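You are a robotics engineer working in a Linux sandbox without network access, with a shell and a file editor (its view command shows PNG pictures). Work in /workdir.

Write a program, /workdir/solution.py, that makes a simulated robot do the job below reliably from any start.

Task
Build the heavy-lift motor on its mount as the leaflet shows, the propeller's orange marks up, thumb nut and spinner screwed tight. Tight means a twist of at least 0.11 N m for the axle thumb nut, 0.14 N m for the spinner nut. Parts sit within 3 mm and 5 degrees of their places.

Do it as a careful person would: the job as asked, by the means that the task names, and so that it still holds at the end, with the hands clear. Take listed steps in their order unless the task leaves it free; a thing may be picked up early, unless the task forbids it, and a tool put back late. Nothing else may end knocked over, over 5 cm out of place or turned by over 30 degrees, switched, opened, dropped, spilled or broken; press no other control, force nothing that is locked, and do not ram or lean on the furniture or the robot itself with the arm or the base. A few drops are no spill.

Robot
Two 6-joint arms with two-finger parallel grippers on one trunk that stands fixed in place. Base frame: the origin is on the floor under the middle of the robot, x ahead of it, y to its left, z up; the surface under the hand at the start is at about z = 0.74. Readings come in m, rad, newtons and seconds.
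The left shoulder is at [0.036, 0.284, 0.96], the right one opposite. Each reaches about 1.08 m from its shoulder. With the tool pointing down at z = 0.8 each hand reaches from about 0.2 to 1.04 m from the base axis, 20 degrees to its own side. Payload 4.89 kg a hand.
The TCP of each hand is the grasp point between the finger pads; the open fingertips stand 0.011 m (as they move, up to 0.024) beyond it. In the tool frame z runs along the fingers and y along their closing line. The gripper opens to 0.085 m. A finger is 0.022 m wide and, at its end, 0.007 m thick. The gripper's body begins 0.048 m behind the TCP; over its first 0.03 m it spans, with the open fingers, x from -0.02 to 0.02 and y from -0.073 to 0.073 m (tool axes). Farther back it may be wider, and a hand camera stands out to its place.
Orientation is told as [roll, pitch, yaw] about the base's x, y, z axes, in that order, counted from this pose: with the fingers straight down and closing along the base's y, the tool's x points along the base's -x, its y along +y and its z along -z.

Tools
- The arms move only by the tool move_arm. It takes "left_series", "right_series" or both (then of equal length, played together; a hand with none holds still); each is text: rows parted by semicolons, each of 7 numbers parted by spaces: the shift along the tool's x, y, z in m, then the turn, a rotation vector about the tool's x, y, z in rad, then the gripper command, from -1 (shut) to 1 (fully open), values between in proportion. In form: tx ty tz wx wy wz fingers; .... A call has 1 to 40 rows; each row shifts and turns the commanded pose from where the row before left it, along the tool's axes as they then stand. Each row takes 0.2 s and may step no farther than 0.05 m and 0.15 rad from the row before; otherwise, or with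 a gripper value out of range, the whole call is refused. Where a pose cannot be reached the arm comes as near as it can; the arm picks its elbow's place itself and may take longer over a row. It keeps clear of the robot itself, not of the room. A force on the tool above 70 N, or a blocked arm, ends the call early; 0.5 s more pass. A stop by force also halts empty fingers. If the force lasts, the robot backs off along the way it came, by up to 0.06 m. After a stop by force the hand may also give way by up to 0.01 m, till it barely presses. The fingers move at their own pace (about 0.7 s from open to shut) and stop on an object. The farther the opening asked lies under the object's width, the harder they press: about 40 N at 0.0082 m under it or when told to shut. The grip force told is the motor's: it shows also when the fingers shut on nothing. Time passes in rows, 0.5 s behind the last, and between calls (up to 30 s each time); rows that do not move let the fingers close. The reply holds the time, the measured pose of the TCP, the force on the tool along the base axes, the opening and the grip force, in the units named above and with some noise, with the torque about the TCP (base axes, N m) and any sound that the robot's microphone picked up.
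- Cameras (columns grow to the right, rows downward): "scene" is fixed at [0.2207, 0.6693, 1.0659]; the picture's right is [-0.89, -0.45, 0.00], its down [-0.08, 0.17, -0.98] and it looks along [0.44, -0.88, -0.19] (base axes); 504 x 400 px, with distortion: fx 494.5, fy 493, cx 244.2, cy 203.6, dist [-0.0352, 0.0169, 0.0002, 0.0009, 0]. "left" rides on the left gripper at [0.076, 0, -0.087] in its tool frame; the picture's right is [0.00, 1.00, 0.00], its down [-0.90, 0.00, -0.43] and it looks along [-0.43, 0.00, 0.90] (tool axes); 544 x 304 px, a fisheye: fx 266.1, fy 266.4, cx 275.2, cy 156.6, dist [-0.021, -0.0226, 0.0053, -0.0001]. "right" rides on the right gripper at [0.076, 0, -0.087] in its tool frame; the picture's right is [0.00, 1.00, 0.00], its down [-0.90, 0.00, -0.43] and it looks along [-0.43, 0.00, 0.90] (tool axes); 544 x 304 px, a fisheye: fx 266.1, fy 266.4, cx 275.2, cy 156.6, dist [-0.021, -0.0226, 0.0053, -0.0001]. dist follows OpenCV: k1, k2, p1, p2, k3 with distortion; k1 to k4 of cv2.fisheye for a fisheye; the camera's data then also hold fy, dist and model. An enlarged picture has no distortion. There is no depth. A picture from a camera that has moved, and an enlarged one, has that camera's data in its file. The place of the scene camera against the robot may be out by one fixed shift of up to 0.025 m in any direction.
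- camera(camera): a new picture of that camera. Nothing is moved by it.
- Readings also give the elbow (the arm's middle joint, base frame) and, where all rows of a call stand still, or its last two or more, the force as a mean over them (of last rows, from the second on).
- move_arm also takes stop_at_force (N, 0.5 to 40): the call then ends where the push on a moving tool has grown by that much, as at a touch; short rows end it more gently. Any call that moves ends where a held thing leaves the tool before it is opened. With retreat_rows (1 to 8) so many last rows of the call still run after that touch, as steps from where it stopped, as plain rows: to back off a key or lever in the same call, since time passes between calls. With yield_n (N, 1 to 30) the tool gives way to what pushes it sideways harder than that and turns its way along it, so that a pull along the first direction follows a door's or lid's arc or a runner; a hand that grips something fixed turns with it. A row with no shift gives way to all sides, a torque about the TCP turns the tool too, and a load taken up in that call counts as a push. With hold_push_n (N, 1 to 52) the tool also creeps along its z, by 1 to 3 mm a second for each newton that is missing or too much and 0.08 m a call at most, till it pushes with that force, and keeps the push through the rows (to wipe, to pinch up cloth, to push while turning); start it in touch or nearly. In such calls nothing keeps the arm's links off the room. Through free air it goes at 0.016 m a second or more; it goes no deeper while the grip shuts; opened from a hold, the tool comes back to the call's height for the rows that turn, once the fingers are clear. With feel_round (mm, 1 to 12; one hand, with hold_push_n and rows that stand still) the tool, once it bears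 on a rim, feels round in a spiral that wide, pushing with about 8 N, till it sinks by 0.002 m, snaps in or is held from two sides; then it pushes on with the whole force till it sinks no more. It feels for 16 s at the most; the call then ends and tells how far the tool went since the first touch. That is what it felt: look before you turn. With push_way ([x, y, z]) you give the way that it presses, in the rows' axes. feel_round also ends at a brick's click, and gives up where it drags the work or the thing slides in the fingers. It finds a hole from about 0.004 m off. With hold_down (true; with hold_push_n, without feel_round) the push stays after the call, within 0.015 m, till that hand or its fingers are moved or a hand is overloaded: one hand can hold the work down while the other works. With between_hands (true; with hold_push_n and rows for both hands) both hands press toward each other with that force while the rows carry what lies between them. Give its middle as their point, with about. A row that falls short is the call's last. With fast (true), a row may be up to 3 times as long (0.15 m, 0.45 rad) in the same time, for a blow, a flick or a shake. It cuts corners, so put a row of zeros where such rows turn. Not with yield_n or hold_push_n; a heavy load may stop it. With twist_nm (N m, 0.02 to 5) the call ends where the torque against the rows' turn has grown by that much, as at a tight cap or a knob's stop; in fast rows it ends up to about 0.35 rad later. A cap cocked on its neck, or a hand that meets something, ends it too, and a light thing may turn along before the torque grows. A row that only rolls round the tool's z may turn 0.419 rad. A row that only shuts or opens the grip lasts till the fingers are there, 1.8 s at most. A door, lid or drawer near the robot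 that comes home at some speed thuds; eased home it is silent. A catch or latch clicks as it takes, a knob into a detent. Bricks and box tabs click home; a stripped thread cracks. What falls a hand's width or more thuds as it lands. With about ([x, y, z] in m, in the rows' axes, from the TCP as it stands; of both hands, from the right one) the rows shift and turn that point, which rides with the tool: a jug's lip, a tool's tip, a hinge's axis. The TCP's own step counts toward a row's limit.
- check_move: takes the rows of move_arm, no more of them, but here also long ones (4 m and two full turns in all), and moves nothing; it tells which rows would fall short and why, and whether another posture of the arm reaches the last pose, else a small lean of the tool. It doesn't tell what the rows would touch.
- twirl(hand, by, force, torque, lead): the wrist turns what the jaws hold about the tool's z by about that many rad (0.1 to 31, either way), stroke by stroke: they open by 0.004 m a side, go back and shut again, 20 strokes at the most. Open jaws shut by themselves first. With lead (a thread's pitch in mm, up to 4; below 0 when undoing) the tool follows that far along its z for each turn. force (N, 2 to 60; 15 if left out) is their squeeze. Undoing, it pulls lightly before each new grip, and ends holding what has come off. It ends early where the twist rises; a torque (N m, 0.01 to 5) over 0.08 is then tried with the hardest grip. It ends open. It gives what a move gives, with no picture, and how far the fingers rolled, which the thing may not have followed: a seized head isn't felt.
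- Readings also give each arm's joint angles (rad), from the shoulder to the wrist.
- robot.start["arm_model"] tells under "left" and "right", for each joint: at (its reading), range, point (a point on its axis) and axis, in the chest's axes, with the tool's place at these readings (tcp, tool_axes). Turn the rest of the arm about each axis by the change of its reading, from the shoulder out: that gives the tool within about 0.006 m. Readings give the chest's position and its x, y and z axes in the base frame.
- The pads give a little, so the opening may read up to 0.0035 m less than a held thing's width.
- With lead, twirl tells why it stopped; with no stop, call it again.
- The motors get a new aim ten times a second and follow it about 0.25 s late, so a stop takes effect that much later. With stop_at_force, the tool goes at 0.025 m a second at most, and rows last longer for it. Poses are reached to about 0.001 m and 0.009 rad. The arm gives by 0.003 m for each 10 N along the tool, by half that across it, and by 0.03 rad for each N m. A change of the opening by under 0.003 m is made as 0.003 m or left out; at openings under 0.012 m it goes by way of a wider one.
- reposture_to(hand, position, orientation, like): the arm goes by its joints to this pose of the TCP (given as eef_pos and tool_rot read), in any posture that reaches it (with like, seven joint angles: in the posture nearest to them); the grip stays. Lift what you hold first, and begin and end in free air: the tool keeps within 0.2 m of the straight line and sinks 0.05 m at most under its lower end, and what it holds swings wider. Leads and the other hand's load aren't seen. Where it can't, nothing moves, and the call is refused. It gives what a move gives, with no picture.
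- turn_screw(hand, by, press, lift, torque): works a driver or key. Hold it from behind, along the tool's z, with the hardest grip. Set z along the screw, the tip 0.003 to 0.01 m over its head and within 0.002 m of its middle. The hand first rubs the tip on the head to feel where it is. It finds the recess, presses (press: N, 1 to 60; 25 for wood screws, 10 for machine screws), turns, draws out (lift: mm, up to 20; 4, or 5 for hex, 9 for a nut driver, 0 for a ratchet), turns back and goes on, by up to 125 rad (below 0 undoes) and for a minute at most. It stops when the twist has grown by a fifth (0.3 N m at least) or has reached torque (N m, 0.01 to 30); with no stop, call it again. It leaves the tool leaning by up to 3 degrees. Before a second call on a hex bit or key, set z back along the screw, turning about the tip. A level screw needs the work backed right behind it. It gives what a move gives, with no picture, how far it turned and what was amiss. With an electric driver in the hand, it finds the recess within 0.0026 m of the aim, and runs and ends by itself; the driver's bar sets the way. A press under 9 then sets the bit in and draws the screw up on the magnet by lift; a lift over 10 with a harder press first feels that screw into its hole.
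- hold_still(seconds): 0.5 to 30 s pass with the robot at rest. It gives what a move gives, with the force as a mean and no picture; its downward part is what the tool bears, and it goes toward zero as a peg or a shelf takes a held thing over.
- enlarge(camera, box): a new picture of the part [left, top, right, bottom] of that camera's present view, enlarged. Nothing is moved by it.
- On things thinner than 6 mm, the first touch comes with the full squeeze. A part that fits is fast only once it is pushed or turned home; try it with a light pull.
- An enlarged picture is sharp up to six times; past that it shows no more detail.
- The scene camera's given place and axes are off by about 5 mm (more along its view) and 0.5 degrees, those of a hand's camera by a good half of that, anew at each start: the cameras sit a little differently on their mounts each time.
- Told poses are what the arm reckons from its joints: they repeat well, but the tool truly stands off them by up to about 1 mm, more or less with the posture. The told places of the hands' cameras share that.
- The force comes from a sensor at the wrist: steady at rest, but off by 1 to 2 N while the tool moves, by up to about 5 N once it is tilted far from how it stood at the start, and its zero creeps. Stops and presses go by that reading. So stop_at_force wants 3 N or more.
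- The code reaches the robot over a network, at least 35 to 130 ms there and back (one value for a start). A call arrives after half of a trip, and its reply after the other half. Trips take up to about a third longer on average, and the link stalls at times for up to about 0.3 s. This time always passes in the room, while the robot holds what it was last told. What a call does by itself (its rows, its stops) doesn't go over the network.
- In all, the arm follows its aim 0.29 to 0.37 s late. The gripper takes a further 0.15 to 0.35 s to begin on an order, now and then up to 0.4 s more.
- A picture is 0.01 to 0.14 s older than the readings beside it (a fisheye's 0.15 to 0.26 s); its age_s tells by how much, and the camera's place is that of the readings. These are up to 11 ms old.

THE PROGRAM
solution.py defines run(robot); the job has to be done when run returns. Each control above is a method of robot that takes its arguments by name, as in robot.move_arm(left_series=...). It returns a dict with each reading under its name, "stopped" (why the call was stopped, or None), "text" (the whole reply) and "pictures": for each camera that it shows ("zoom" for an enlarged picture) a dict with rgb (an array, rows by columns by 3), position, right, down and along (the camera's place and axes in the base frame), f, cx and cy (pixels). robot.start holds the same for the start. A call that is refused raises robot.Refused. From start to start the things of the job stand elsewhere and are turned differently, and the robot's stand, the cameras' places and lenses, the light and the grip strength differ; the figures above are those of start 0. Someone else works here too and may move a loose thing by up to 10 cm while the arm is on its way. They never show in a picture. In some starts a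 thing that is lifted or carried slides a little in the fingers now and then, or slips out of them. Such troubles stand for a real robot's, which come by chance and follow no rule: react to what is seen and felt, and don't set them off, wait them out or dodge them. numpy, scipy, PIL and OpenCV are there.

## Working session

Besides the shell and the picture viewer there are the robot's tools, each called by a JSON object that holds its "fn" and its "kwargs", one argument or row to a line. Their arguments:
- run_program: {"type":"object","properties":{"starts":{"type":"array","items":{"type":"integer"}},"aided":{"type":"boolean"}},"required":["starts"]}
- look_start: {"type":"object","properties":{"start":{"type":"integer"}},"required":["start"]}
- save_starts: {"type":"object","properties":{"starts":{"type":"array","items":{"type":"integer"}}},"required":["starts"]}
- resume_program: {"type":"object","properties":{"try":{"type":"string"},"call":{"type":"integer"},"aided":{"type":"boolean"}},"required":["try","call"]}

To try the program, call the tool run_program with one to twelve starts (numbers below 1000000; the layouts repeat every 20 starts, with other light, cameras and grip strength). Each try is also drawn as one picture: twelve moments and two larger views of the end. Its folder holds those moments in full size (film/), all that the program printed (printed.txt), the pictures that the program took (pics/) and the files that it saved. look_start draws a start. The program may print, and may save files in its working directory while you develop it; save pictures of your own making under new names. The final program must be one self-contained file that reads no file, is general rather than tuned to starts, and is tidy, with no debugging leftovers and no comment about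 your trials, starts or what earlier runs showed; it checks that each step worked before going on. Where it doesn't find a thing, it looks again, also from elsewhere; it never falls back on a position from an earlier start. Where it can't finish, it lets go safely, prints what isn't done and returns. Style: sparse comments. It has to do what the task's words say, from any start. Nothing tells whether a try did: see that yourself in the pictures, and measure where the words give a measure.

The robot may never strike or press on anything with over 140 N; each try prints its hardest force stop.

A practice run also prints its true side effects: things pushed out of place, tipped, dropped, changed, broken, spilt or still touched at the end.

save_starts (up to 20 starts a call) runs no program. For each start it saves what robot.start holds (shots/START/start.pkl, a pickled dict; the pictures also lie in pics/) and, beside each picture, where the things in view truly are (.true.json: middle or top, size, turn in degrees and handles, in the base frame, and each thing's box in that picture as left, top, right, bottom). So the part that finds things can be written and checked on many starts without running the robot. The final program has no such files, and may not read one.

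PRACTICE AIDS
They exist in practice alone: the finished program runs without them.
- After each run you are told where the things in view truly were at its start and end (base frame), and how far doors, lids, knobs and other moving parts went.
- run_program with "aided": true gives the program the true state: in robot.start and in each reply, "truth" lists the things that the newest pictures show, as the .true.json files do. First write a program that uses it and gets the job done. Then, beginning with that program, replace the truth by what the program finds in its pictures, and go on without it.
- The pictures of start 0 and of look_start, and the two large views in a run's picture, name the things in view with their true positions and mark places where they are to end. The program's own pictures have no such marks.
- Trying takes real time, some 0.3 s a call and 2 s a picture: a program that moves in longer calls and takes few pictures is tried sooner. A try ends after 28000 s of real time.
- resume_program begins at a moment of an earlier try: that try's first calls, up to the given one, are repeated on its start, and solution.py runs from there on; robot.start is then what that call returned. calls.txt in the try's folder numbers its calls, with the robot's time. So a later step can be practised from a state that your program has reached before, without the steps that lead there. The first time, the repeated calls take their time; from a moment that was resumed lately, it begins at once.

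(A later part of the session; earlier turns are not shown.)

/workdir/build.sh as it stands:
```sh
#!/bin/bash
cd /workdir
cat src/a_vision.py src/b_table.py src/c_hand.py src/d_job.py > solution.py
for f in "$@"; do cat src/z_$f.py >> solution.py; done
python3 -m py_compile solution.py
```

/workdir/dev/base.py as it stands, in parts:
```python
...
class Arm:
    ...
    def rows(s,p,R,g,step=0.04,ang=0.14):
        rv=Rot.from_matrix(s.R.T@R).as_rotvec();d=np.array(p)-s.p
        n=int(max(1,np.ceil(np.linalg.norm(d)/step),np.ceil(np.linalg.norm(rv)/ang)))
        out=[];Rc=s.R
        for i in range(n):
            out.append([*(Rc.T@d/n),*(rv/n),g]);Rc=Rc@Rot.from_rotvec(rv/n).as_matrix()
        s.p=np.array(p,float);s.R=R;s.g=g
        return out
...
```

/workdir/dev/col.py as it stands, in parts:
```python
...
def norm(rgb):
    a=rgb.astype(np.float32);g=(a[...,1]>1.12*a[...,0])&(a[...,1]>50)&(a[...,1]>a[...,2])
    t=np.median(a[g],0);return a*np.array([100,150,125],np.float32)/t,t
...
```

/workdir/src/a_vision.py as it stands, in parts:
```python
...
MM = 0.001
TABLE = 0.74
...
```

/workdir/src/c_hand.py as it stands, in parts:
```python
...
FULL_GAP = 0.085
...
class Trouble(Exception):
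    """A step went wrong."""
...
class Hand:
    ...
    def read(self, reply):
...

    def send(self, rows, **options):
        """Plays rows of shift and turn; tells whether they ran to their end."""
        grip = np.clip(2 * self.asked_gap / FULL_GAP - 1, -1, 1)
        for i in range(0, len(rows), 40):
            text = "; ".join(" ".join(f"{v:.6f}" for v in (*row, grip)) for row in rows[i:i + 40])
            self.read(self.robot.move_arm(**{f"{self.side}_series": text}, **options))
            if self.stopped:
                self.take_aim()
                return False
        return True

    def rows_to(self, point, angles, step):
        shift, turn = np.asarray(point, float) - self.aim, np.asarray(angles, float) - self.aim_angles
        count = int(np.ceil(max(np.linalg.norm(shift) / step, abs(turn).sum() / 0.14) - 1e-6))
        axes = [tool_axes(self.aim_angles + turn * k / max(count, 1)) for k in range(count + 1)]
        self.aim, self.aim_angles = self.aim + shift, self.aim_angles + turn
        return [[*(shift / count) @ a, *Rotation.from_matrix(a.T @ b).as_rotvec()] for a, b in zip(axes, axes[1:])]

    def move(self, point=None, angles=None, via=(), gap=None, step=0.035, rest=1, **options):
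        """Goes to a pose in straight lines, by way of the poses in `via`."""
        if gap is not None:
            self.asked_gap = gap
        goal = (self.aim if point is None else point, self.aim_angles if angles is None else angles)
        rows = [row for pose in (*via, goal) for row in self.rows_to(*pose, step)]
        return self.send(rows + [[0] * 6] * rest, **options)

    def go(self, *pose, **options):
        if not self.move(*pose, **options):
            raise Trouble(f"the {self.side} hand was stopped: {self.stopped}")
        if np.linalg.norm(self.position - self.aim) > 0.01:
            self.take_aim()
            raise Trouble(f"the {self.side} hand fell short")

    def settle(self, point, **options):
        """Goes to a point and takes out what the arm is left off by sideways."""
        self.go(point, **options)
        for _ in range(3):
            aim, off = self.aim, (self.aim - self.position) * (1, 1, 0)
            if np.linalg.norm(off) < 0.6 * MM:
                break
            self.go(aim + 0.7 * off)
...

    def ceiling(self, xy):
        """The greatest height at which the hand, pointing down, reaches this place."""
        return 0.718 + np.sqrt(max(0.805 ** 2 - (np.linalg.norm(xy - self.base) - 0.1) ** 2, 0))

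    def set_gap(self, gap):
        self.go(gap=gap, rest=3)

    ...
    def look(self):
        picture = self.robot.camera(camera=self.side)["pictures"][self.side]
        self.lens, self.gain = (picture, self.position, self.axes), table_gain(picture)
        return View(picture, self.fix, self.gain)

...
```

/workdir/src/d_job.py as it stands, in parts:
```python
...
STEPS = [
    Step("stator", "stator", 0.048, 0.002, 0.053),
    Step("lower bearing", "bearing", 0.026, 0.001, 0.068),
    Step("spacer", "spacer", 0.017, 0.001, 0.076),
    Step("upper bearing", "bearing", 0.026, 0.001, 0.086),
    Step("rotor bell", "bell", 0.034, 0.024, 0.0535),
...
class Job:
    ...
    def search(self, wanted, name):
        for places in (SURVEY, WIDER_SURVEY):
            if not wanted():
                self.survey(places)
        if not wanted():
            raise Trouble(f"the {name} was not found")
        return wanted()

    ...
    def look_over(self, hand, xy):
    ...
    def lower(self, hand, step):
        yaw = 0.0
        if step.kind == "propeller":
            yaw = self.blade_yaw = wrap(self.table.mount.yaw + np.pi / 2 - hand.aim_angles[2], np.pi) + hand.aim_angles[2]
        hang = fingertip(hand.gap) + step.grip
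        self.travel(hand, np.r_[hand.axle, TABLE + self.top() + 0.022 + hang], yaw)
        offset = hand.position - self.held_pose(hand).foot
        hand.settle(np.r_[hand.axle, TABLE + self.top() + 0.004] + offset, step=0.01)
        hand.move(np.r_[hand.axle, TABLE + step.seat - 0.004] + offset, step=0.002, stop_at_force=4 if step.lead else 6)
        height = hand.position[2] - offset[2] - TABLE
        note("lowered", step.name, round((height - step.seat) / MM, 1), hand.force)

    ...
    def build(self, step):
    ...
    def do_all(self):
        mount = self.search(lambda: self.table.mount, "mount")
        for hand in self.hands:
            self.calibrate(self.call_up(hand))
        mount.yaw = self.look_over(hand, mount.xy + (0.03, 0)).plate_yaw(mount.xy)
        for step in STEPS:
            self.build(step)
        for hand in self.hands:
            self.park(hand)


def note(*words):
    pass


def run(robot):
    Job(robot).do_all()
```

```bash
cd /workdir
for s in 20 21 22; do echo == $s; grep -E "^# (fit.*(grasp|held)|lowered|seat|real)|twirl" runs/015_start$s/log.txt | sed -E 's/ at \[.*\] tilt/ tilt/; s/^# //' | awk '/^fit/{sub(/^fit [a-z]+ /,"");sub(/moved /,""); sub(/tilt 0.0 /,""); sub(/match /,"");printf "%s | ",$0;next}{print}' | tr -s ' ' | cut -c1-260; done
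```

```text
== 20
grasp [ 1.3 -0.1 0. ] 0.81 | grasp [ 0.1 -0.3 -0. ] 0.80 | held_pose [ 0.1 0. -0. ] tilt 1.1 0.81 | lowered stator -0.1 [ 1.1 -0.3 0.8]
seat stator [-0.031 0.0763 -0.1947] 0.8402777777777778
grasp [1.3 1.1 0. ] 1.00 | grasp [-0.4 -0.1 0. ] 1.00 | held_pose [-0. -0. 0.1] tilt 0.6 1.00 | lowered lower bearing 0.3 [-0.1 0.9 0.7]
seat lower bearing [-0.1027 -0.1348 0.0966] 0.8055555555555556
grasp [0.5 0.1 0. ] 0.94 | grasp [-0.3 0.9 0. ] 0.79 | held_pose [ 0.1 -0.1 -0. ] tilt 1.2 0.85 | lowered spacer 0.9 [ 0.7 -0.2 0.5]
seat spacer [-0.0138 0.1362 0.4374] 0.5943396226415094
grasp [1.3 1.1 0. ] 1.00 | grasp [ 0.2 -0.5 0. ] 1.00 | held_pose [-0.1 0. 0.3] tilt 0.9 1.00 | lowered upper bearing -0.3 [0.3 0.3 1.6]
seat upper bearing [-0.019 -0.2509 0.905 ] 0.9236111111111112
grasp [ 0.5 0.7 -0. ] 0.70 | grasp [0.2 0.6 0. ] 0.67 | held_pose [-0.5 -0. -0.1] tilt 0.8 0.52 | lowered rotor bell -0.2 [-0.2 -0.3 1. ]
seat rotor bell [-0.1998 0.1027 0.2881] 0.6292517006802721
grasp [-0.4 1.3 0. ] 0.92 | grasp [ 0.1 -0.1 0. ] 0.81 | held_pose [-0.2 0. 0.6] tilt 0.6 0.73 | lowered thumb nut 6.0 [-0.1 0.1 1.1]
154 twirl l _run_module_as_main>screw t337.1 [0.6248,-0.0302,0.8817] [-0.004,0.0,-3.138] F[-0.5,0.2,-0.2] T0.0 gap 0.0355 0.1 ++ fingers rolled: 18.85 | strokes: 7
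155 twirl l _run_module_as_main>screw t405.2 [0.6245,-0.03,0.8807] [0.005,-0.009,-0.372] F[0.2,0.1,0.3] T0.01 gap 0.036 0.2 STOP the twist at the wrist rose to the torque asked for ++ fingers rolled: 12.793 | strokes: 7
seat thumb nut [-0.1492 -0.0861 0.377 ] 0.7556818181818182
grasp [-0.2 0.1 0. ] 0.70 | grasp [ 1. -0.2 0. ] 0.64 | held_pose [-0. -0.1 -0.1] tilt 2.3 0.73 | lowered propeller -0.5 [ 0.5 -0.6 0.3]
seat propeller [-0.0953 0.297 0.3964] 0.4722222222222222
grasp [1.3 0.2 0. ] 0.82 | grasp [-0.3 0.5 -0. ] 0.52 | held_pose [-0.5 -0.2 0.4] tilt 0.8 0.47 | lowered spinner 4.2 [-0.1 0. 1. ]
198 twirl r _run_module_as_main>screw t553.5 [0.6256,-0.0303,0.8766] [-0.002,0.002,-2.258] F[0.0,0.0,-0.7] T-0.02 gap 0.0515 0.0 ++ fingers rolled: 17.977 | strokes: 7
199 twirl r _run_module_as_main>screw t577.1 [0.6254,-0.0298,0.8774] [0.001,0.004,1.143] F[0.5,-0.6,-0.3] T-0.02 gap 0.052 0.0 STOP the twist at the wrist rose to the torque asked for ++ fingers rolled: 0.681 | strokes: 2
seat spinner [-0.0013 0.1107 0.1709] 0.8043478260869565
real time 539.0163297653198
== 21
grasp [0.6 1.2 0. ] 0.85 | grasp [ 0.4 0.2 -0. ] 0.85 | held_pose [ 0.2 0. -0.1] tilt 1.2 0.82 | lowered stator 0.1 [ 0.6 -0.4 1.2]
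seat stator [-0.0632 0.1333 0.0924] 0.6944444444444444
grasp [0.2 0.6 0. ] 1.00 | grasp [ 0.3 -2.7 0. ] 1.00 | held_pose [-0.1 0. 0.3] tilt 0.6 1.00 | lowered lower bearing 0.2 [-0.9 0.9 4.4]
seat lower bearing [-0.0798 -0.198 0.7332] 0.8125
grasp [0.8 0.4 0. ] 0.95 | grasp [-0.1 0.1 0. ] 0.74 | held_pose [ 0. -0.1 0.2] tilt 1.1 0.73 | lowered spacer 0.2 [-0.4 -0.2 2.7]
seat spacer [-0.0819 0.1808 -0.069 ] 0.5607476635514018
grasp [0.7 0.6 0. ] 1.00 | grasp [0.3 1.1 0. ] 1.00 | held_pose [0. 0. 0.1] tilt 0.7 1.00 | lowered upper bearing 0.3 [ 0. -0.4 1.6]
seat upper bearing [-0.1225 0.0396 0.3178] 0.9236111111111112
grasp [-0.6 1.1 0. ] 0.66 | grasp [ 1. -2.5 -0. ] 0.60 | grasp [ 6.4 -12.6 -0. ] 0.04 | grasp [-0.5 0.9 0. ] 0.65 | grasp [ 0.4 -0.1 0. ] 0.68 | held_pose [-0.5 -0. -0.1] tilt 0.6 0.56 | lowered rotor bell -0.3 [ 0. -0.6 2. ]
seat rotor bell [-0.2652 0.0619 0.6459] 0.6372881355932203
grasp [-1.1 1.2 0. ] 0.94 | grasp [ 0.2 -1.9 0. ] 0.80 | held_pose [-0.3 -0. 0.6] tilt 0.2 0.72 | lowered thumb nut 6.3 [-0.3 0.6 0.4]
173 twirl l _run_module_as_main>screw t375.8 [0.6247,-0.1304,0.8836] [-0.016,0.0,2.964] F[0.5,0.5,-0.7] T0.03 gap 0.0348 0.1 ++ fingers rolled: 19.024 | strokes: 7
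174 twirl l _run_module_as_main>screw t435.4 [0.6247,-0.1302,0.8823] [0.009,0.014,-2.253] F[0.0,0.7,-0.8] T0.02 gap 0.0348 0.0 STOP the twist at the wrist rose to the torque asked for ++ fingers rolled: 11.572 | strokes: 6
seat thumb nut [-0.1272 -0.0556 0.0087] 0.7485714285714286
grasp [0.4 0.8 0. ] 0.76 | grasp [-0.4 1.6 0. ] 0.69 | held_pose [-0.1 0. 0. ] tilt 2.1 0.41 | lowered propeller -0.6 [0.1 0.5 1.4]
seat propeller [-0.0765 0.1101 0.2773] 0.49074074074074076
grasp [ 1.1 0.3 -0. ] 0.81 | grasp [ 0.3 -0.4 -0. ] 0.67 | held_pose [-0.2 0.4 0.5] tilt 1.0 0.57 | lowered spinner 4.5 [-0.1 0. 1.2]
214 twirl r _run_module_as_main>screw t587.0 [0.6258,-0.1298,0.8743] [0.002,-0.007,-2.44] F[0.5,-0.3,1.0] T0.0 gap 0.0517 0.1 ++ fingers rolled: 18.151 | strokes: 7
215 twirl r _run_module_as_main>screw t611.2 [0.6257,-0.1299,0.8748] [0.0,0.005,1.084] F[0.1,-0.1,0.8] T-0.01 gap 0.0517 0.0 STOP the twist at the wrist rose to the torque asked for ++ fingers rolled: 0.489 | strokes: 2
seat spinner [0.2931 0.1231 0.7105] 0.7956204379562044
real time 685.437175989151
== 22
grasp [0.8 0.5 0. ] 0.90 | grasp [ 0.4 0.2 -0. ] 0.78 | held_pose [ 0. 0.2 -0. ] tilt 1.2 0.87 | lowered stator -0.2 [-0.3 -0.2 0.2]
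seat stator [0.04 0.2188 0.2705] 0.7361111111111112
grasp [0.5 1.1 0. ] 1.00 | grasp [ 1.1 -2.6 0. ] 1.00 | grasp [1.3 0.7 0. ] 1.00 | grasp [1.6 1.4 0. ] 1.00 | grasp [0.7 1. 0. ] 1.00 | grasp [ 2.9 -2.2 0. ] 1.00 | held_pose [-0.1 0. 0.3] tilt 0.8 1.00 | lowered lower bearing 0.3 [-0.6 1.2 5. ]
seat lower bearing [-0.0872 -0.1438 0.2316] 0.8055555555555556
grasp [0.4 0.7 0. ] 0.93 | grasp [ 0. -0.9 0. ] 0.78 | held_pose [ 0.1 -0. 0.2] tilt 1.1 0.75 | lowered spacer 0.2 [-0.1 0. 1.5]
seat spacer [-0.0226 -0.1198 1.1443] 0.6018518518518519
grasp [0.4 0.8 0. ] 1.00 | grasp [ 0.7 -0.1 0. ] 1.00 | held_pose [-0.1 -0. 0.3] tilt 0.8 1.00 | lowered upper bearing 0.1 [-0.7 0.6 1.4]
seat upper bearing [-0.1242 0.0742 0.4273] 0.9236111111111112
grasp [-0.9 0.4 -0. ] 0.66 | grasp [ 0.7 -0.1 -0. ] 0.62 | held_pose [ 0.9 -0. -0.3] tilt 0.4 0.60 | lowered rotor bell -0.2 [-0.1 0.2 1.3]
seat rotor bell [-0.1195 -0.3619 -0.2792] 0.6494845360824743
grasp [-1.5 0.8 0. ] 0.98 | grasp [ 0.4 -1. 0. ] 0.73 | held_pose [-0.4 -0. 0.5] tilt 0.3 0.69 | lowered thumb nut 6.2 [ 0. -0.4 0.7]
176 twirl r _run_module_as_main>screw t345.1 [0.6245,-0.1301,0.8801] [0.002,-0.014,-2.45] F[0.0,0.0,1.1] T0.02 gap 0.0352 0.1 ++ fingers rolled: 18.151 | strokes: 7
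177 twirl r _run_module_as_main>screw t410.5 [0.6249,-0.1294,0.8775] [-0.011,-0.005,-0.133] F[-0.1,-0.1,0.9] T0.01 gap 0.0352 0.0 STOP the twist at the wrist rose to the torque asked for ++ fingers rolled: 12.985 | strokes: 7
seat thumb nut [-0.1247 -0.1799 0.6087] 0.7784090909090909
grasp [0.5 0.5 0. ] 0.74 | grasp [-0.3 -1.5 0. ] 0.63 | held_pose [-0.1 -0.2 -0.1] tilt 2.2 0.54 | lowered propeller -0.5 [-0.1 -0.1 1.3]
seat propeller [-0.0111 0.0899 -1.1894] 0.4212962962962963
grasp [0.7 0.7 0. ] 0.80 | grasp [ 0.4 -0.2 0. ] 0.51 | held_pose [-0.5 -0.4 0.4] tilt 1.0 0.53 | lowered spinner 4.8 [-0.2 -0.2 1.2]
215 twirl r _run_module_as_main>screw t542.0 [0.625,-0.1302,0.8749] [0.0,-0.002,-2.443] F[-0.1,0.7,0.6] T0.02 gap 0.052 0.0 ++ fingers rolled: 18.151 | strokes: 7
216 twirl r _run_module_as_main>screw t564.8 [0.6247,-0.1299,0.8752] [0.004,-0.002,0.15] F[-0.6,0.3,0.9] T0.03 gap 0.0516 0.0 STOP the twist at the wrist rose to the torque asked for ++ fingers rolled: 0.332 | strokes: 2
seat spinner [0.1276 0.2712 0.4248] 0.8188405797101449
real time 548.1018335819244
```

View /workdir/runs/015_start22/film.png

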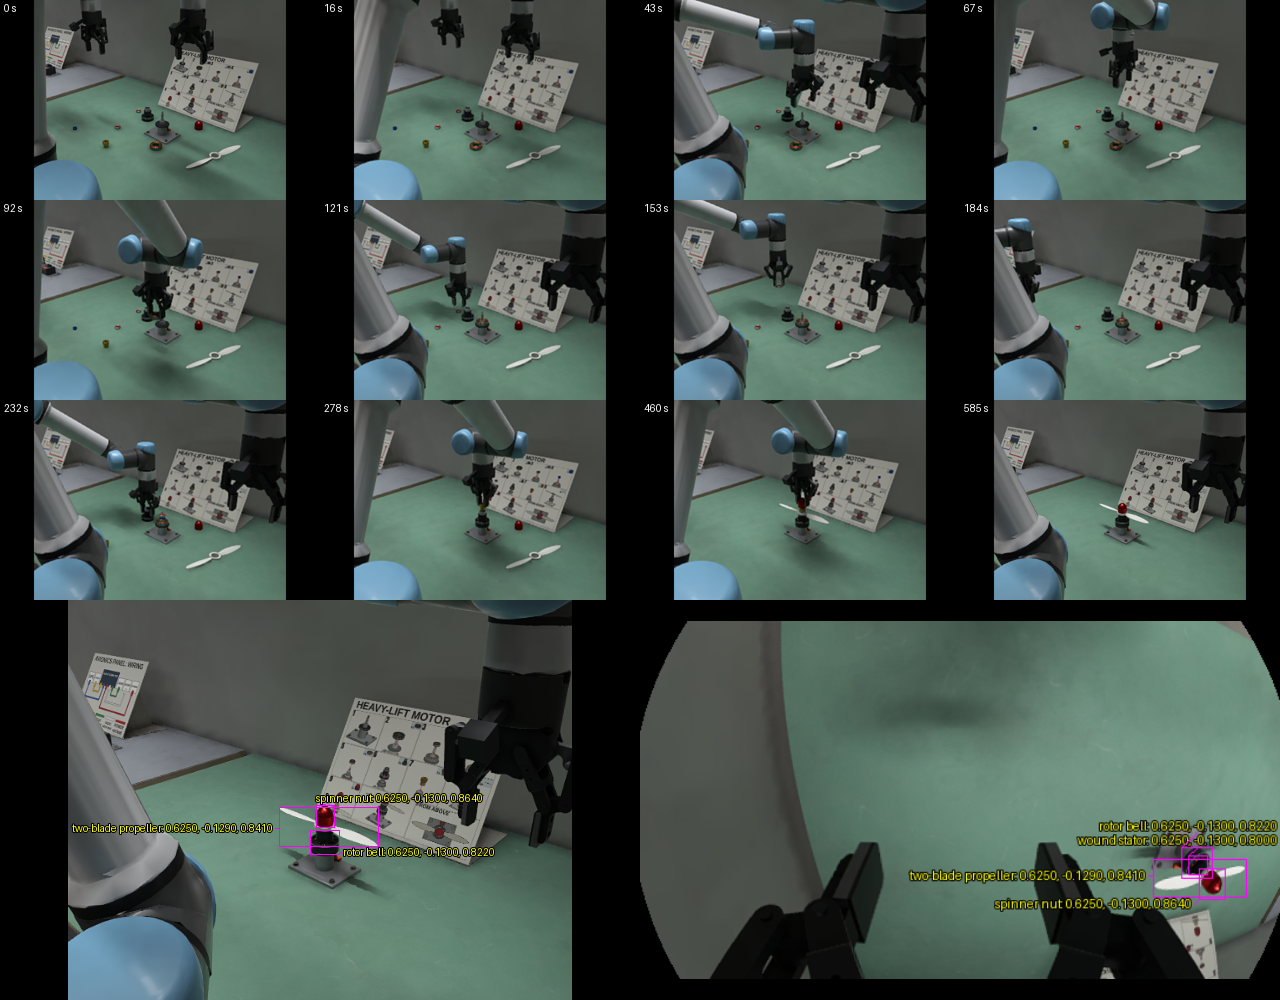

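```bash
cd /workdir && grep -n "fit bearing grasp" runs/015_start22/log.txt | head -6 | cut -d: -f1 | tr '\n' ' '; awk '/fit bearing grasp/&&!f{f=NR} f&&NR<f+34' runs/015_start22/log.txt | cut -c1-170 | grep -v "^[0-9]* \(enlar\|camer\) [lr] [a-z_>]*$"; echo; awk '/fit bell grasp/&&!f{f=NR} f&&NR<f+20' runs/015_start21/log.txt | cut -c1-170| grep -v "^[0-9]* \(enlar\|camer\) [lr] [a-z_>]*$"
```

```text
76 81 88 93 100 105 # fit bearing grasp moved [0.5 1.1 0. ] at [0.7109 0.0955 0.74  ] tilt 0.0 match 1.00
70 move_ l fetch>grasp t121.9 [0.7151,0.0943,0.7953] [-0.003,0.0,0.351] F[0.0,-0.1,0.7] T0.0 gap 0.04 0.0
71 move_ l fetch>grasp t124.0 [0.715,0.0945,0.7671] [-0.003,0.0,0.351] F[-0.2,0.2,0.9] T0.01 gap 0.04 0.1
72 move_ l grasp>set_gap t125.8 [0.715,0.0945,0.7672] [-0.003,0.0,0.351] F[-0.2,0.2,1.0] T0.03 gap 0.0252 24.6
73 enlar l grasp>zoom <bearing [0.712,0.093,0.744] z[0.74,0.748] y155.0 tilt 0>
# fit bearing grasp moved [ 1.1 -2.6  0. ] at [0.712  0.0929 0.74  ] tilt 0.0 match 1.00
74 move_ l grasp>set_gap t127.5 [0.715,0.0945,0.7672] [-0.003,0.0,0.351] F[-0.3,0.4,0.8] T0.01 gap 0.0404 0.0
75 move_ l look_over>travel t128.6 [0.7148,0.0943,0.7939] [-0.003,0.0,0.351] F[0.2,0.3,0.4] T-0.02 gap 0.0404 0.2
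76 move_ l look_over>travel t130.6 [0.7142,0.0946,0.9722] [-0.002,-0.004,0.003] F[0.3,-0.4,0.5] T-0.01 gap 0.0848 0.1
78 move_ l grasp>travel t133.3 [0.7148,0.0908,0.7946] [0.0,0.0,-0.873] F[0.4,0.6,1.1] T0.01 gap 0.04 0.1
# fit bearing grasp moved [1.3 0.7 0. ] at [0.7122 0.0926 0.74  ] tilt 0.0 match 1.00
80 move_ l fetch>grasp t134.3 [0.7155,0.0916,0.7949] [0.0,0.0,-0.871] F[-0.1,0.3,1.1] T0.01 gap 0.0404 0.2
81 move_ l fetch>grasp t136.3 [0.7158,0.0913,0.7668] [0.0,0.0,-0.871] F[-0.1,0.6,1.2] T0.02 gap 0.04 0.1
82 move_ l grasp>set_gap t138.2 [0.7158,0.0913,0.7668] [0.0,0.0,-0.871] F[0.0,0.6,1.3] T0.02 gap 0.0256 25.1
83 enlar l grasp>zoom <bearing [0.713,0.094,0.744] z[0.74,0.748] y154.0 tilt 0>
# fit bearing grasp moved [1.6 1.4 0. ] at [0.7138 0.094  0.74  ] tilt 0.0 match 1.00
84 move_ l grasp>set_gap t139.9 [0.7158,0.0913,0.7668] [0.0,0.0,-0.871] F[-0.1,0.5,1.2] T0.02 gap 0.0396 0.1
85 move_ l look_over>travel t141.1 [0.7157,0.0912,0.8183] [0.002,-0.002,-0.871] F[0.2,0.6,0.0] T0.0 gap 0.0396 0.1
86 move_ l look_over>travel t143.4 [0.7151,0.0919,0.9725] [0.002,0.0,-0.002] F[-0.7,0.2,0.0] T-0.03 gap 0.0853 0.0
88 move_ l grasp>travel t146.0 [0.7164,0.0922,0.7944] [0.0,0.0,0.874] F[-0.2,0.6,0.9] T0.01 gap 0.04 0.0
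# fit bearing grasp moved [0.7 1.  0. ] at [0.7135 0.0941 0.74  ] tilt 0.0 match 1.00
90 move_ l fetch>grasp t147.0 [0.7169,0.0929,0.7945] [-0.002,0.0,0.874] F[-0.1,0.1,1.0] T0.0 gap 0.04 0.1
91 move_ l fetch>grasp t149.0 [0.7168,0.0928,0.7674] [0.0,0.0,0.874] F[-0.2,0.4,0.8] T0.02 gap 0.04 0.1
92 move_ l grasp>set_gap t150.9 [0.7169,0.093,0.7664] [0.0,0.0,0.874] F[-0.3,0.2,0.9] T0.03 gap 0.0252 25.1
93 enlar l grasp>zoom <bearing [0.716,0.092,0.744] z[0.74,0.748] y155.0 tilt 0>
# fit bearing grasp moved [ 2.9 -2.2  0. ] at [0.7164 0.092  0.74  ] tilt 0.0 match 1.00
94 move_ l lower>travel t153.1 [0.7167,0.0933,0.8937] [0.0,0.0,0.874] F[-0.1,0.5,-0.1] T-0.01 gap 0.0252 25.5
95 move_ l lower>travel t155.9 [0.629,-0.1317,0.8943] [-0.002,0.0,0.003] F[0.3,0.5,-0.1] T-0.01 gap 0.0252 25.1
96 enlar l held_pose>zoom <bearing [0.628,-0.131,0.872] z[0.868,0.876] y105.0 tilt 0>
# fit bearing held_pose moved [-0.1  0.   0.3] at [ 0.6281 -0.1318  0.8684] tilt 0.8 match 1.00

# fit bell grasp moved [-0.6  1.1  0. ] at [0.7475 0.016  0.74  ] tilt 0.0 match 0.66
126 move_ l fetch>grasp t226.9 [0.7457,0.0135,0.8443] [-0.002,-0.002,-0.002] F[-0.3,-0.3,0.1] T0.02 gap 0.0485 0.0
127 move_ l fetch>grasp t230.3 [0.7454,0.0136,0.7894] [-0.002,-0.002,-0.002] F[-0.5,-0.1,0.0] T0.04 gap 0.0485 0.0
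128 move_ l grasp>set_gap t232.2 [0.7454,0.0135,0.7895] [-0.002,-0.002,-0.002] F[-0.5,-0.6,-0.3] T0.04 gap 0.0336 43.5
129 enlar l grasp>zoom <bell [0.748,0.014,0.769] z[0.74,0.797] y73.0 tilt 0>
# fit bell grasp moved [ 1.  -2.5 -0. ] at [0.7484 0.0135 0.74  ] tilt 0.0 match 0.60
130 move_ l grasp>set_gap t234.1 [0.7455,0.0136,0.7895] [-0.002,-0.002,-0.002] F[-0.5,-0.6,-0.7] T0.04 gap 0.0481 0.1
131 move_ l look_over>travel t235.1 [0.7453,0.0137,0.7935] [-0.002,-0.002,-0.002] F[0.2,-0.4,-0.2] T0.02 gap 0.0481 0.0
132 move_ l look_over>travel t237.2 [0.7451,0.0138,0.9721] [-0.002,-0.002,-0.002] F[0.3,0.1,-0.7] T0.02 gap 0.0851 0.0
134 move_ l grasp>travel t239.5 [0.7464,0.0106,0.8443] [-0.002,-0.005,-0.524] F[0.1,-0.3,0.3] T0.03 gap 0.0485 0.1
135 enlar l grasp>zoom <bell [0.725,-0.081,0.769] z[0.74,0.797] y73.0 tilt 0>
# fit bell grasp moved [  6.4 -12.6  -0. ] at [0.7549 0.0003 0.74  ] tilt 0.0 match 0.04
136 move_ l look_over>travel t241.8 [0.7463,0.0103,0.9716] [-0.004,-0.005,0.0] F[0.3,0.0,-1.5] T0.02 gap 0.0851 0.2
138 move_ l park>travel t248.3 [0.4184,0.5493,1.0618] [-0.003,0.0,-0.002] F[0.3,0.2,-0.5] T0.02 gap 0.0851 0.1
139 move_ r look_over>travel t253.9 [0.7253,-0.0826,0.97] [0.0,0.0,0.004] F[0.0,-1.0,0.5] T0.02 gap 0.0851 0.1
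141 move_ r grasp>travel t256.1 [0.7268,-0.0826,0.8414] [0.0,0.0,0.004] F[-0.4,-0.3,0.8] T0.0 gap 0.0485 0.0
```

```bash
cd /workdir && python3 - <<'EOF'
s=open('src/c_hand.py').read()
i=s.index('    def send(');j=s.index('    def rows_to(')
s=s[:i]+'''    def send(self, rows, **options):
        """Plays rows of shift and turn; tells whether they ran to their end."""
        grip = np.clip(2 * self.asked_gap / FULL_GAP - 1, -1, 1)
        for i in range(0, len(rows), 40):
            text = "; ".join(" ".join(f"{v:.6f}" for v in (*row, grip)) for row in rows[i:i + 40])
            self.read(self.robot.move_arm(**{f"{self.side}_series": text}, **options))
            if self.stopped:
                break
        if not self.stopped and np.linalg.norm(self.position - self.aim) > 0.015:
            self.stopped = "it fell short"
        if self.stopped and abs(self.angles - self.aim_angles).max() > 0.015:
            self.aim_angles = self.angles.copy()
        self.aim = self.position.copy()
        self.aim_angles = self.aim_angles + 0.25 * (self.angles - self.aim_angles)
        return not self.stopped

'''+s[j:]
i=s.index('    def go(');j=s.index('    def ceiling(')
s=s[:i]+'''    def go(self, *pose, **options):
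        if not self.move(*pose, **options):
            raise Trouble(f"the {self.side} hand was stopped: {self.stopped}")

    def settle(self, point, **options):
        """Goes to a point and takes out what the arm is left off by sideways."""
        self.go(point, **options)
        for _ in range(4):
            off = (point - self.position) * (1, 1, 0)
            if np.linalg.norm(off) < 0.6 * MM:
                break
            self.go(self.aim + 0.75 * off)

'''+s[j:]
open('src/c_hand.py','w').write(s)
s=open('src/d_job.py').read()
s=s.replace("hand.move(np.r_[hand.axle, TABLE + step.seat - 0.004] + offset, step","hand.move(np.r_[hand.aim[:2], TABLE + step.seat - 0.004 + offset[2]], step")
s=s.replace('''        for step in STEPS:
            self.build(step)
''','''        for step in STEPS:
            for _ in range(3):
                try:
                    self.build(step)
                    break
                except Trouble as trouble:
                    note("TROUBLE", trouble)
                    for hand in self.hands:
                        if hand.load:
                            hand.load = None
                            hand.look()
                            hand.set_gap(FULL_GAP)
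                            self.look_over(hand, hand.position[:2])
            else:
                return
''')
open('src/d_job.py','w').write(s)
EOF
cat > dev/brief.sh <<'EOF'
#!/bin/bash
# anomalies only
for d in /workdir/runs/$1_start*; do echo "== $(basename $d)"; python3 /workdir/dev/brief.py $d/log.txt; done
EOF
cat > dev/brief.py <<'EOF'
import sys,re,numpy as np
L=open(sys.argv[1]).read().split('\n');prev=''
num=lambda s:np.array([float(x) for x in re.findall(r'-?\d+\.?\d*(?:e-?\d+)?',s)])
for i,l in enumerate(L):
    show=False
    if l.startswith('# fit'):
        mv=num(re.search(r'moved \[(.*?)\]',l).group(1));m=float(l.split()[-1])
        if 'held' in l: show=np.linalg.norm(mv)>1.2 or m<0.4
        elif 'seat' in l: show=np.linalg.norm(mv)>1.3 or m<0.4
        else: show=np.linalg.norm(mv)>3.5 or m<0.45
        if show and '<' in L[i-1]: print('   ',L[i-1][L[i-1].index('<'):][:150])
    elif l.startswith('# lowered'):
        v=num(l);show=abs(v[0]-(6.2 if 'nut' in l else 4.5 if 'spinner' in l else 0))>1.2 or np.hypot(v[1],v[2])>3
    elif l.startswith('# seat'): pass
    elif l.startswith('# '): show=True
    elif 'STOP' in l: show=not(('touch' in l and 'lower' in l) or 'rose to the torque' in l)
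    elif 'Error' in l or 'Trouble' in l or '++' in l and 'twirl' not in l: show=True
    if show: print('  %d: '%(i+1)+re.sub(' +',' ',l)[:230])
EOF
chmod +x dev/brief.sh; ./build.sh dbg
```

```text
(no output)
```

{"fn": "run_program", "kwargs": {
  "starts": [23,24,25,26,27,28,29,30,31,32],
  "aided": true
}}

```text
start 23: the program ran to its end; ended at 642 s after 212 calls; force stops 0; side effects: none; picture: runs/016_start23/film.png
truly, at the start (base frame, m): wound stator middle [0.71, 0.285, 0.747], turned -11.0 degrees; ball bearing middle [0.66, 0.192, 0.744], turned 42.0 degrees; bearing spacer middle [0.743, 0.164, 0.745], turned -65.0 degrees; ball bearing middle [0.535, 0.092, 0.744], turned 161.0 degrees; rotor bell middle [0.785, -0.279, 0.769], turned 132.0 degrees; two-blade propeller middle [0.685, -0.334, 0.744], turned -87.0 degrees; axle thumb nut middle [0.66, 0.093, 0.753], turned 22.0 degrees; spinner nut middle [0.615, -0.057, 0.758], turned 1.0 degrees
truly, at the end (base frame, m): wound stator middle [0.675, 0.02, 0.8], turned -11.0 degrees; rotor bell middle [0.675, 0.02, 0.822], turned 130.0 degrees; two-blade propeller middle [0.674, 0.02, 0.841], turned -93.0 degrees; axle thumb nut middle [0.675, 0.02, 0.851], turned 37.0 degrees; spinner nut middle [0.675, 0.02, 0.864], turned 2.0 degrees

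start 24: the program ran to its end; ended at 625 s after 201 calls; force stops 0; side effects: none; picture: runs/016_start24/film.png
truly, at the start (base frame, m): wound stator middle [0.676, 0.135, 0.747], turned 155.0 degrees; ball bearing middle [0.604, 0.164, 0.744], turned -51.0 degrees; bearing spacer middle [0.755, -0.019, 0.745], turned 59.0 degrees; ball bearing middle [0.572, 0.109, 0.744], turned 144.0 degrees; rotor bell middle [0.628, -0.096, 0.769], turned 46.0 degrees; two-blade propeller middle [0.818, -0.026, 0.744], turned -90.0 degrees; axle thumb nut middle [0.603, 0.035, 0.753], turned 20.0 degrees; spinner nut middle [0.752, -0.084, 0.758], turned -104.0 degrees
truly, at the end (base frame, m): wound stator middle [0.675, 0.02, 0.8], turned -145.0 degrees; rotor bell middle [0.675, 0.02, 0.822], turned 46.0 degrees; two-blade propeller middle [0.675, 0.02, 0.841], turned -90.0 degrees; axle thumb nut middle [0.675, 0.02, 0.851], turned 6.0 degrees; spinner nut middle [0.675, 0.02, 0.864], turned -103.0 degrees

start 25: the program ran to its end; ended at 454 s after 254 calls; force stops 0; side effects: none; picture: runs/016_start25/film.png
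truly, at the start (base frame, m): wound stator middle [0.516, -0.083, 0.747], turned -122.0 degrees; ball bearing middle [0.611, 0.001, 0.744], turned 38.0 degrees; bearing spacer middle [0.738, 0.109, 0.745], turned -87.0 degrees; ball bearing middle [0.732, -0.219, 0.744], turned -145.0 degrees; rotor bell middle [0.537, -0.216, 0.769], turned 57.0 degrees; two-blade propeller middle [0.673, -0.397, 0.744], turned 122.0 degrees; axle thumb nut middle [0.651, 0.053, 0.753], turned 30.0 degrees; spinner nut middle [0.773, -0.133, 0.758], turned -150.0 degrees
truly, at the end (base frame, m): wound stator middle [0.625, -0.08, 0.8], turned -123.0 degrees; ball bearing middle [0.625, -0.08, 0.83], turned 128.0 degrees; bearing spacer middle [0.625, -0.08, 0.821], turned -87.0 degrees; ball bearing middle [0.625, -0.08, 0.812], turned -144.0 degrees; rotor bell middle [0.506, -0.414, 0.762], turned -41.0 degrees; two-blade propeller middle [0.673, -0.397, 0.744], turned 122.0 degrees; axle thumb nut middle [0.651, 0.053, 0.753], turned 30.0 degrees; spinner nut middle [0.773, -0.133, 0.758], turned -150.0 degrees

start 26: the program ran to its end; ended at 655 s after 209 calls; force stops 0; side effects: none; picture: runs/016_start26/film.png
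truly, at the start (base frame, m): wound stator middle [0.76, 0.292, 0.747], turned -20.0 degrees; ball bearing middle [0.696, 0.215, 0.744], turned -124.0 degrees; bearing spacer middle [0.636, -0.123, 0.745], turned 14.0 degrees; ball bearing middle [0.572, 0.047, 0.744], turned -110.0 degrees; rotor bell middle [0.424, -0.24, 0.769], turned 12.0 degrees; two-blade propeller middle [0.791, -0.271, 0.744], turned 87.0 degrees; axle thumb nut middle [0.73, 0.053, 0.753], turned 88.0 degrees; spinner nut middle [0.693, -0.32, 0.758], turned 9.0 degrees; leaflet middle [0.961, -0.109, 0.873], turned -92.0 degrees
truly, at the end (base frame, m): wound stator middle [0.675, -0.03, 0.8], turned -20.0 degrees; rotor bell middle [0.675, -0.03, 0.822], turned 9.0 degrees; two-blade propeller middle [0.675, -0.03, 0.841], turned 76.0 degrees; axle thumb nut middle [0.675, -0.03, 0.851], turned 26.0 degrees; spinner nut middle [0.675, -0.03, 0.864], turned 7.0 degrees

start 27: the program ran to its end; ended at 620 s after 213 calls; force stops 0; side effects: none; picture: runs/016_start27/film.png
truly, at the start (base frame, m): wound stator middle [0.606, -0.203, 0.747], turned 43.0 degrees; ball bearing middle [0.61, 0.069, 0.744], turned 108.0 degrees; bearing spacer middle [0.56, -0.127, 0.745], turned 18.0 degrees; ball bearing middle [0.798, -0.06, 0.744], turned 136.0 degrees; rotor bell middle [0.738, -0.235, 0.769], turned 115.0 degrees; two-blade propeller middle [0.535, -0.404, 0.744], turned 131.0 degrees; axle thumb nut middle [0.802, -0.007, 0.753], turned 87.0 degrees; spinner nut middle [0.822, -0.247, 0.758], turned -98.0 degrees
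truly, at the end (base frame, m): wound stator middle [0.675, -0.079, 0.8], turned 42.0 degrees; ball bearing middle [0.675, -0.08, 0.812], turned 105.0 degrees; bearing spacer middle [0.675, -0.08, 0.821], turned 15.0 degrees; ball bearing middle [0.675, -0.08, 0.83], turned 83.0 degrees; rotor bell middle [0.675, -0.08, 0.822], turned 117.0 degrees; two-blade propeller middle [0.675, -0.079, 0.841], turned 91.0 degrees; axle thumb nut middle [0.675, -0.08, 0.851], turned 80.0 degrees; spinner nut middle [0.675, -0.08, 0.864], turned -99.0 degrees

start 28: the program ran to its end; ended at 507 s after 212 calls; force stops 0; side effects: none; picture: runs/016_start28/film.png
truly, at the start (base frame, m): wound stator middle [0.742, -0.167, 0.747], turned 34.0 degrees; ball bearing middle [0.643, 0.218, 0.744], turned -18.0 degrees; bearing spacer middle [0.851, 0.186, 0.745], turned -5.0 degrees; ball bearing middle [0.833, -0.086, 0.744], turned -92.0 degrees; rotor bell middle [0.62, -0.108, 0.769], turned 170.0 degrees; two-blade propeller middle [0.739, -0.401, 0.744], turned 179.0 degrees; axle thumb nut middle [0.879, 0.104, 0.753], turned -169.0 degrees; spinner nut middle [0.63, -0.198, 0.758], turned 71.0 degrees
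truly, at the end (base frame, m): wound stator middle [0.725, -0.03, 0.8], turned 34.0 degrees; rotor bell middle [0.725, -0.029, 0.823], turned 170.0 degrees; two-blade propeller middle [0.725, -0.029, 0.842], turned 91.0 degrees; axle thumb nut middle [0.725, -0.03, 0.854], turned 22.0 degrees; spinner nut middle [0.725, -0.029, 0.865], turned 79.0 degrees

start 29: the program ran to its end; ended at 615 s after 214 calls; force stops 0; side effects: none; picture: runs/016_start29/film.png
truly, at the start (base frame, m): wound stator middle [0.766, 0.005, 0.747], turned 117.0 degrees; ball bearing middle [0.607, 0.038, 0.744], turned -6.0 degrees; bearing spacer middle [0.551, 0.197, 0.745], turned 160.0 degrees; ball bearing middle [0.604, -0.016, 0.744], turned 121.0 degrees; rotor bell middle [0.598, -0.15, 0.769], turned 90.0 degrees; two-blade propeller middle [0.685, -0.351, 0.744], turned -99.0 degrees; axle thumb nut middle [0.708, -0.126, 0.753], turned -80.0 degrees; spinner nut middle [0.804, -0.104, 0.758], turned -62.0 degrees
truly, at the end (base frame, m): wound stator middle [0.675, -0.03, 0.8], turned 111.0 degrees; ball bearing middle [0.675, -0.03, 0.812], turned 43.0 degrees; bearing spacer middle [0.675, -0.03, 0.821], turned 160.0 degrees; ball bearing middle [0.675, -0.03, 0.83], turned 120.0 degrees; rotor bell middle [0.675, -0.03, 0.822], turned 90.0 degrees; two-blade propeller middle [0.675, -0.03, 0.841], turned -91.0 degrees; axle thumb nut middle [0.675, -0.03, 0.851], turned -25.0 degrees; spinner nut middle [0.675, -0.03, 0.864], turned -59.0 degrees

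start 30: the program ran to its end; ended at 613 s after 206 calls; force stops 0; side effects: none; picture: runs/016_start30/film.png
truly, at the start (base frame, m): wound stator middle [0.433, 0.18, 0.747], turned -157.0 degrees; ball bearing middle [0.759, 0.221, 0.744], turned -82.0 degrees; bearing spacer middle [0.524, -0.097, 0.745], turned -170.0 degrees; ball bearing middle [0.545, 0.293, 0.744], turned 74.0 degrees; rotor bell middle [0.734, -0.144, 0.769], turned -7.0 degrees; two-blade propeller middle [0.741, -0.334, 0.744], turned -111.0 degrees; axle thumb nut middle [0.624, 0.081, 0.753], turned 91.0 degrees; spinner nut middle [0.572, -0.161, 0.758], turned -120.0 degrees
truly, at the end (base frame, m): wound stator middle [0.625, -0.03, 0.8], turned -157.0 degrees; rotor bell middle [0.625, -0.029, 0.822], turned -7.0 degrees; two-blade propeller middle [0.625, -0.03, 0.841], turned -89.0 degrees; axle thumb nut middle [0.625, -0.03, 0.851], turned 87.0 degrees; spinner nut middle [0.625, -0.029, 0.864], turned -117.0 degrees

start 31: the program ran to its end; ended at 592 s after 201 calls; force stops 0; side effects: none; picture: runs/016_start31/film.png
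truly, at the start (base frame, m): wound stator middle [0.619, 0.235, 0.747], turned -101.0 degrees; ball bearing middle [0.528, 0.14, 0.744], turned 9.0 degrees; bearing spacer middle [0.695, -0.005, 0.745], turned -29.0 degrees; ball bearing middle [0.749, 0.062, 0.744], turned -16.0 degrees; rotor bell middle [0.559, -0.078, 0.769], turned -18.0 degrees; two-blade propeller middle [0.674, -0.174, 0.744], turned 78.0 degrees; axle thumb nut middle [0.577, 0.138, 0.753], turned -105.0 degrees; spinner nut middle [0.54, 0.068, 0.758], turned 121.0 degrees; leaflet middle [0.929, 0.02, 0.873], turned -90.0 degrees
truly, at the end (base frame, m): wound stator middle [0.625, 0.02, 0.8], turned -101.0 degrees; rotor bell middle [0.625, 0.02, 0.822], turned -19.0 degrees; two-blade propeller middle [0.625, 0.02, 0.841], turned 89.0 degrees; axle thumb nut middle [0.625, 0.02, 0.851], turned -116.0 degrees; spinner nut middle [0.625, 0.02, 0.863], turned 120.0 degrees

start 32: the program ran to its end; ended at 582 s after 208 calls; force stops 0; side effects: none; picture: runs/016_start32/film.png
truly, at the start (base frame, m): wound stator middle [0.627, -0.236, 0.747], turned -90.0 degrees; ball bearing middle [0.579, 0.101, 0.744], turned -32.0 degrees; bearing spacer middle [0.682, 0.014, 0.745], turned 14.0 degrees; ball bearing middle [0.666, 0.185, 0.744], turned 92.0 degrees; rotor bell middle [0.689, 0.085, 0.769], turned -170.0 degrees; two-blade propeller middle [0.636, -0.404, 0.744], turned -29.0 degrees; axle thumb nut middle [0.754, 0.071, 0.753], turned 100.0 degrees; spinner nut middle [0.739, -0.268, 0.758], turned 82.0 degrees; leaflet middle [0.921, -0.059, 0.873], turned -92.0 degrees
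truly, at the end (base frame, m): wound stator middle [0.625, -0.08, 0.8], turned -85.0 degrees; rotor bell middle [0.625, -0.08, 0.822], turned -170.0 degrees; two-blade propeller middle [0.625, -0.08, 0.841], turned -87.0 degrees; axle thumb nut middle [0.625, -0.08, 0.851], turned 91.0 degrees; spinner nut middle [0.625, -0.08, 0.863], turned 82.0 degrees
```

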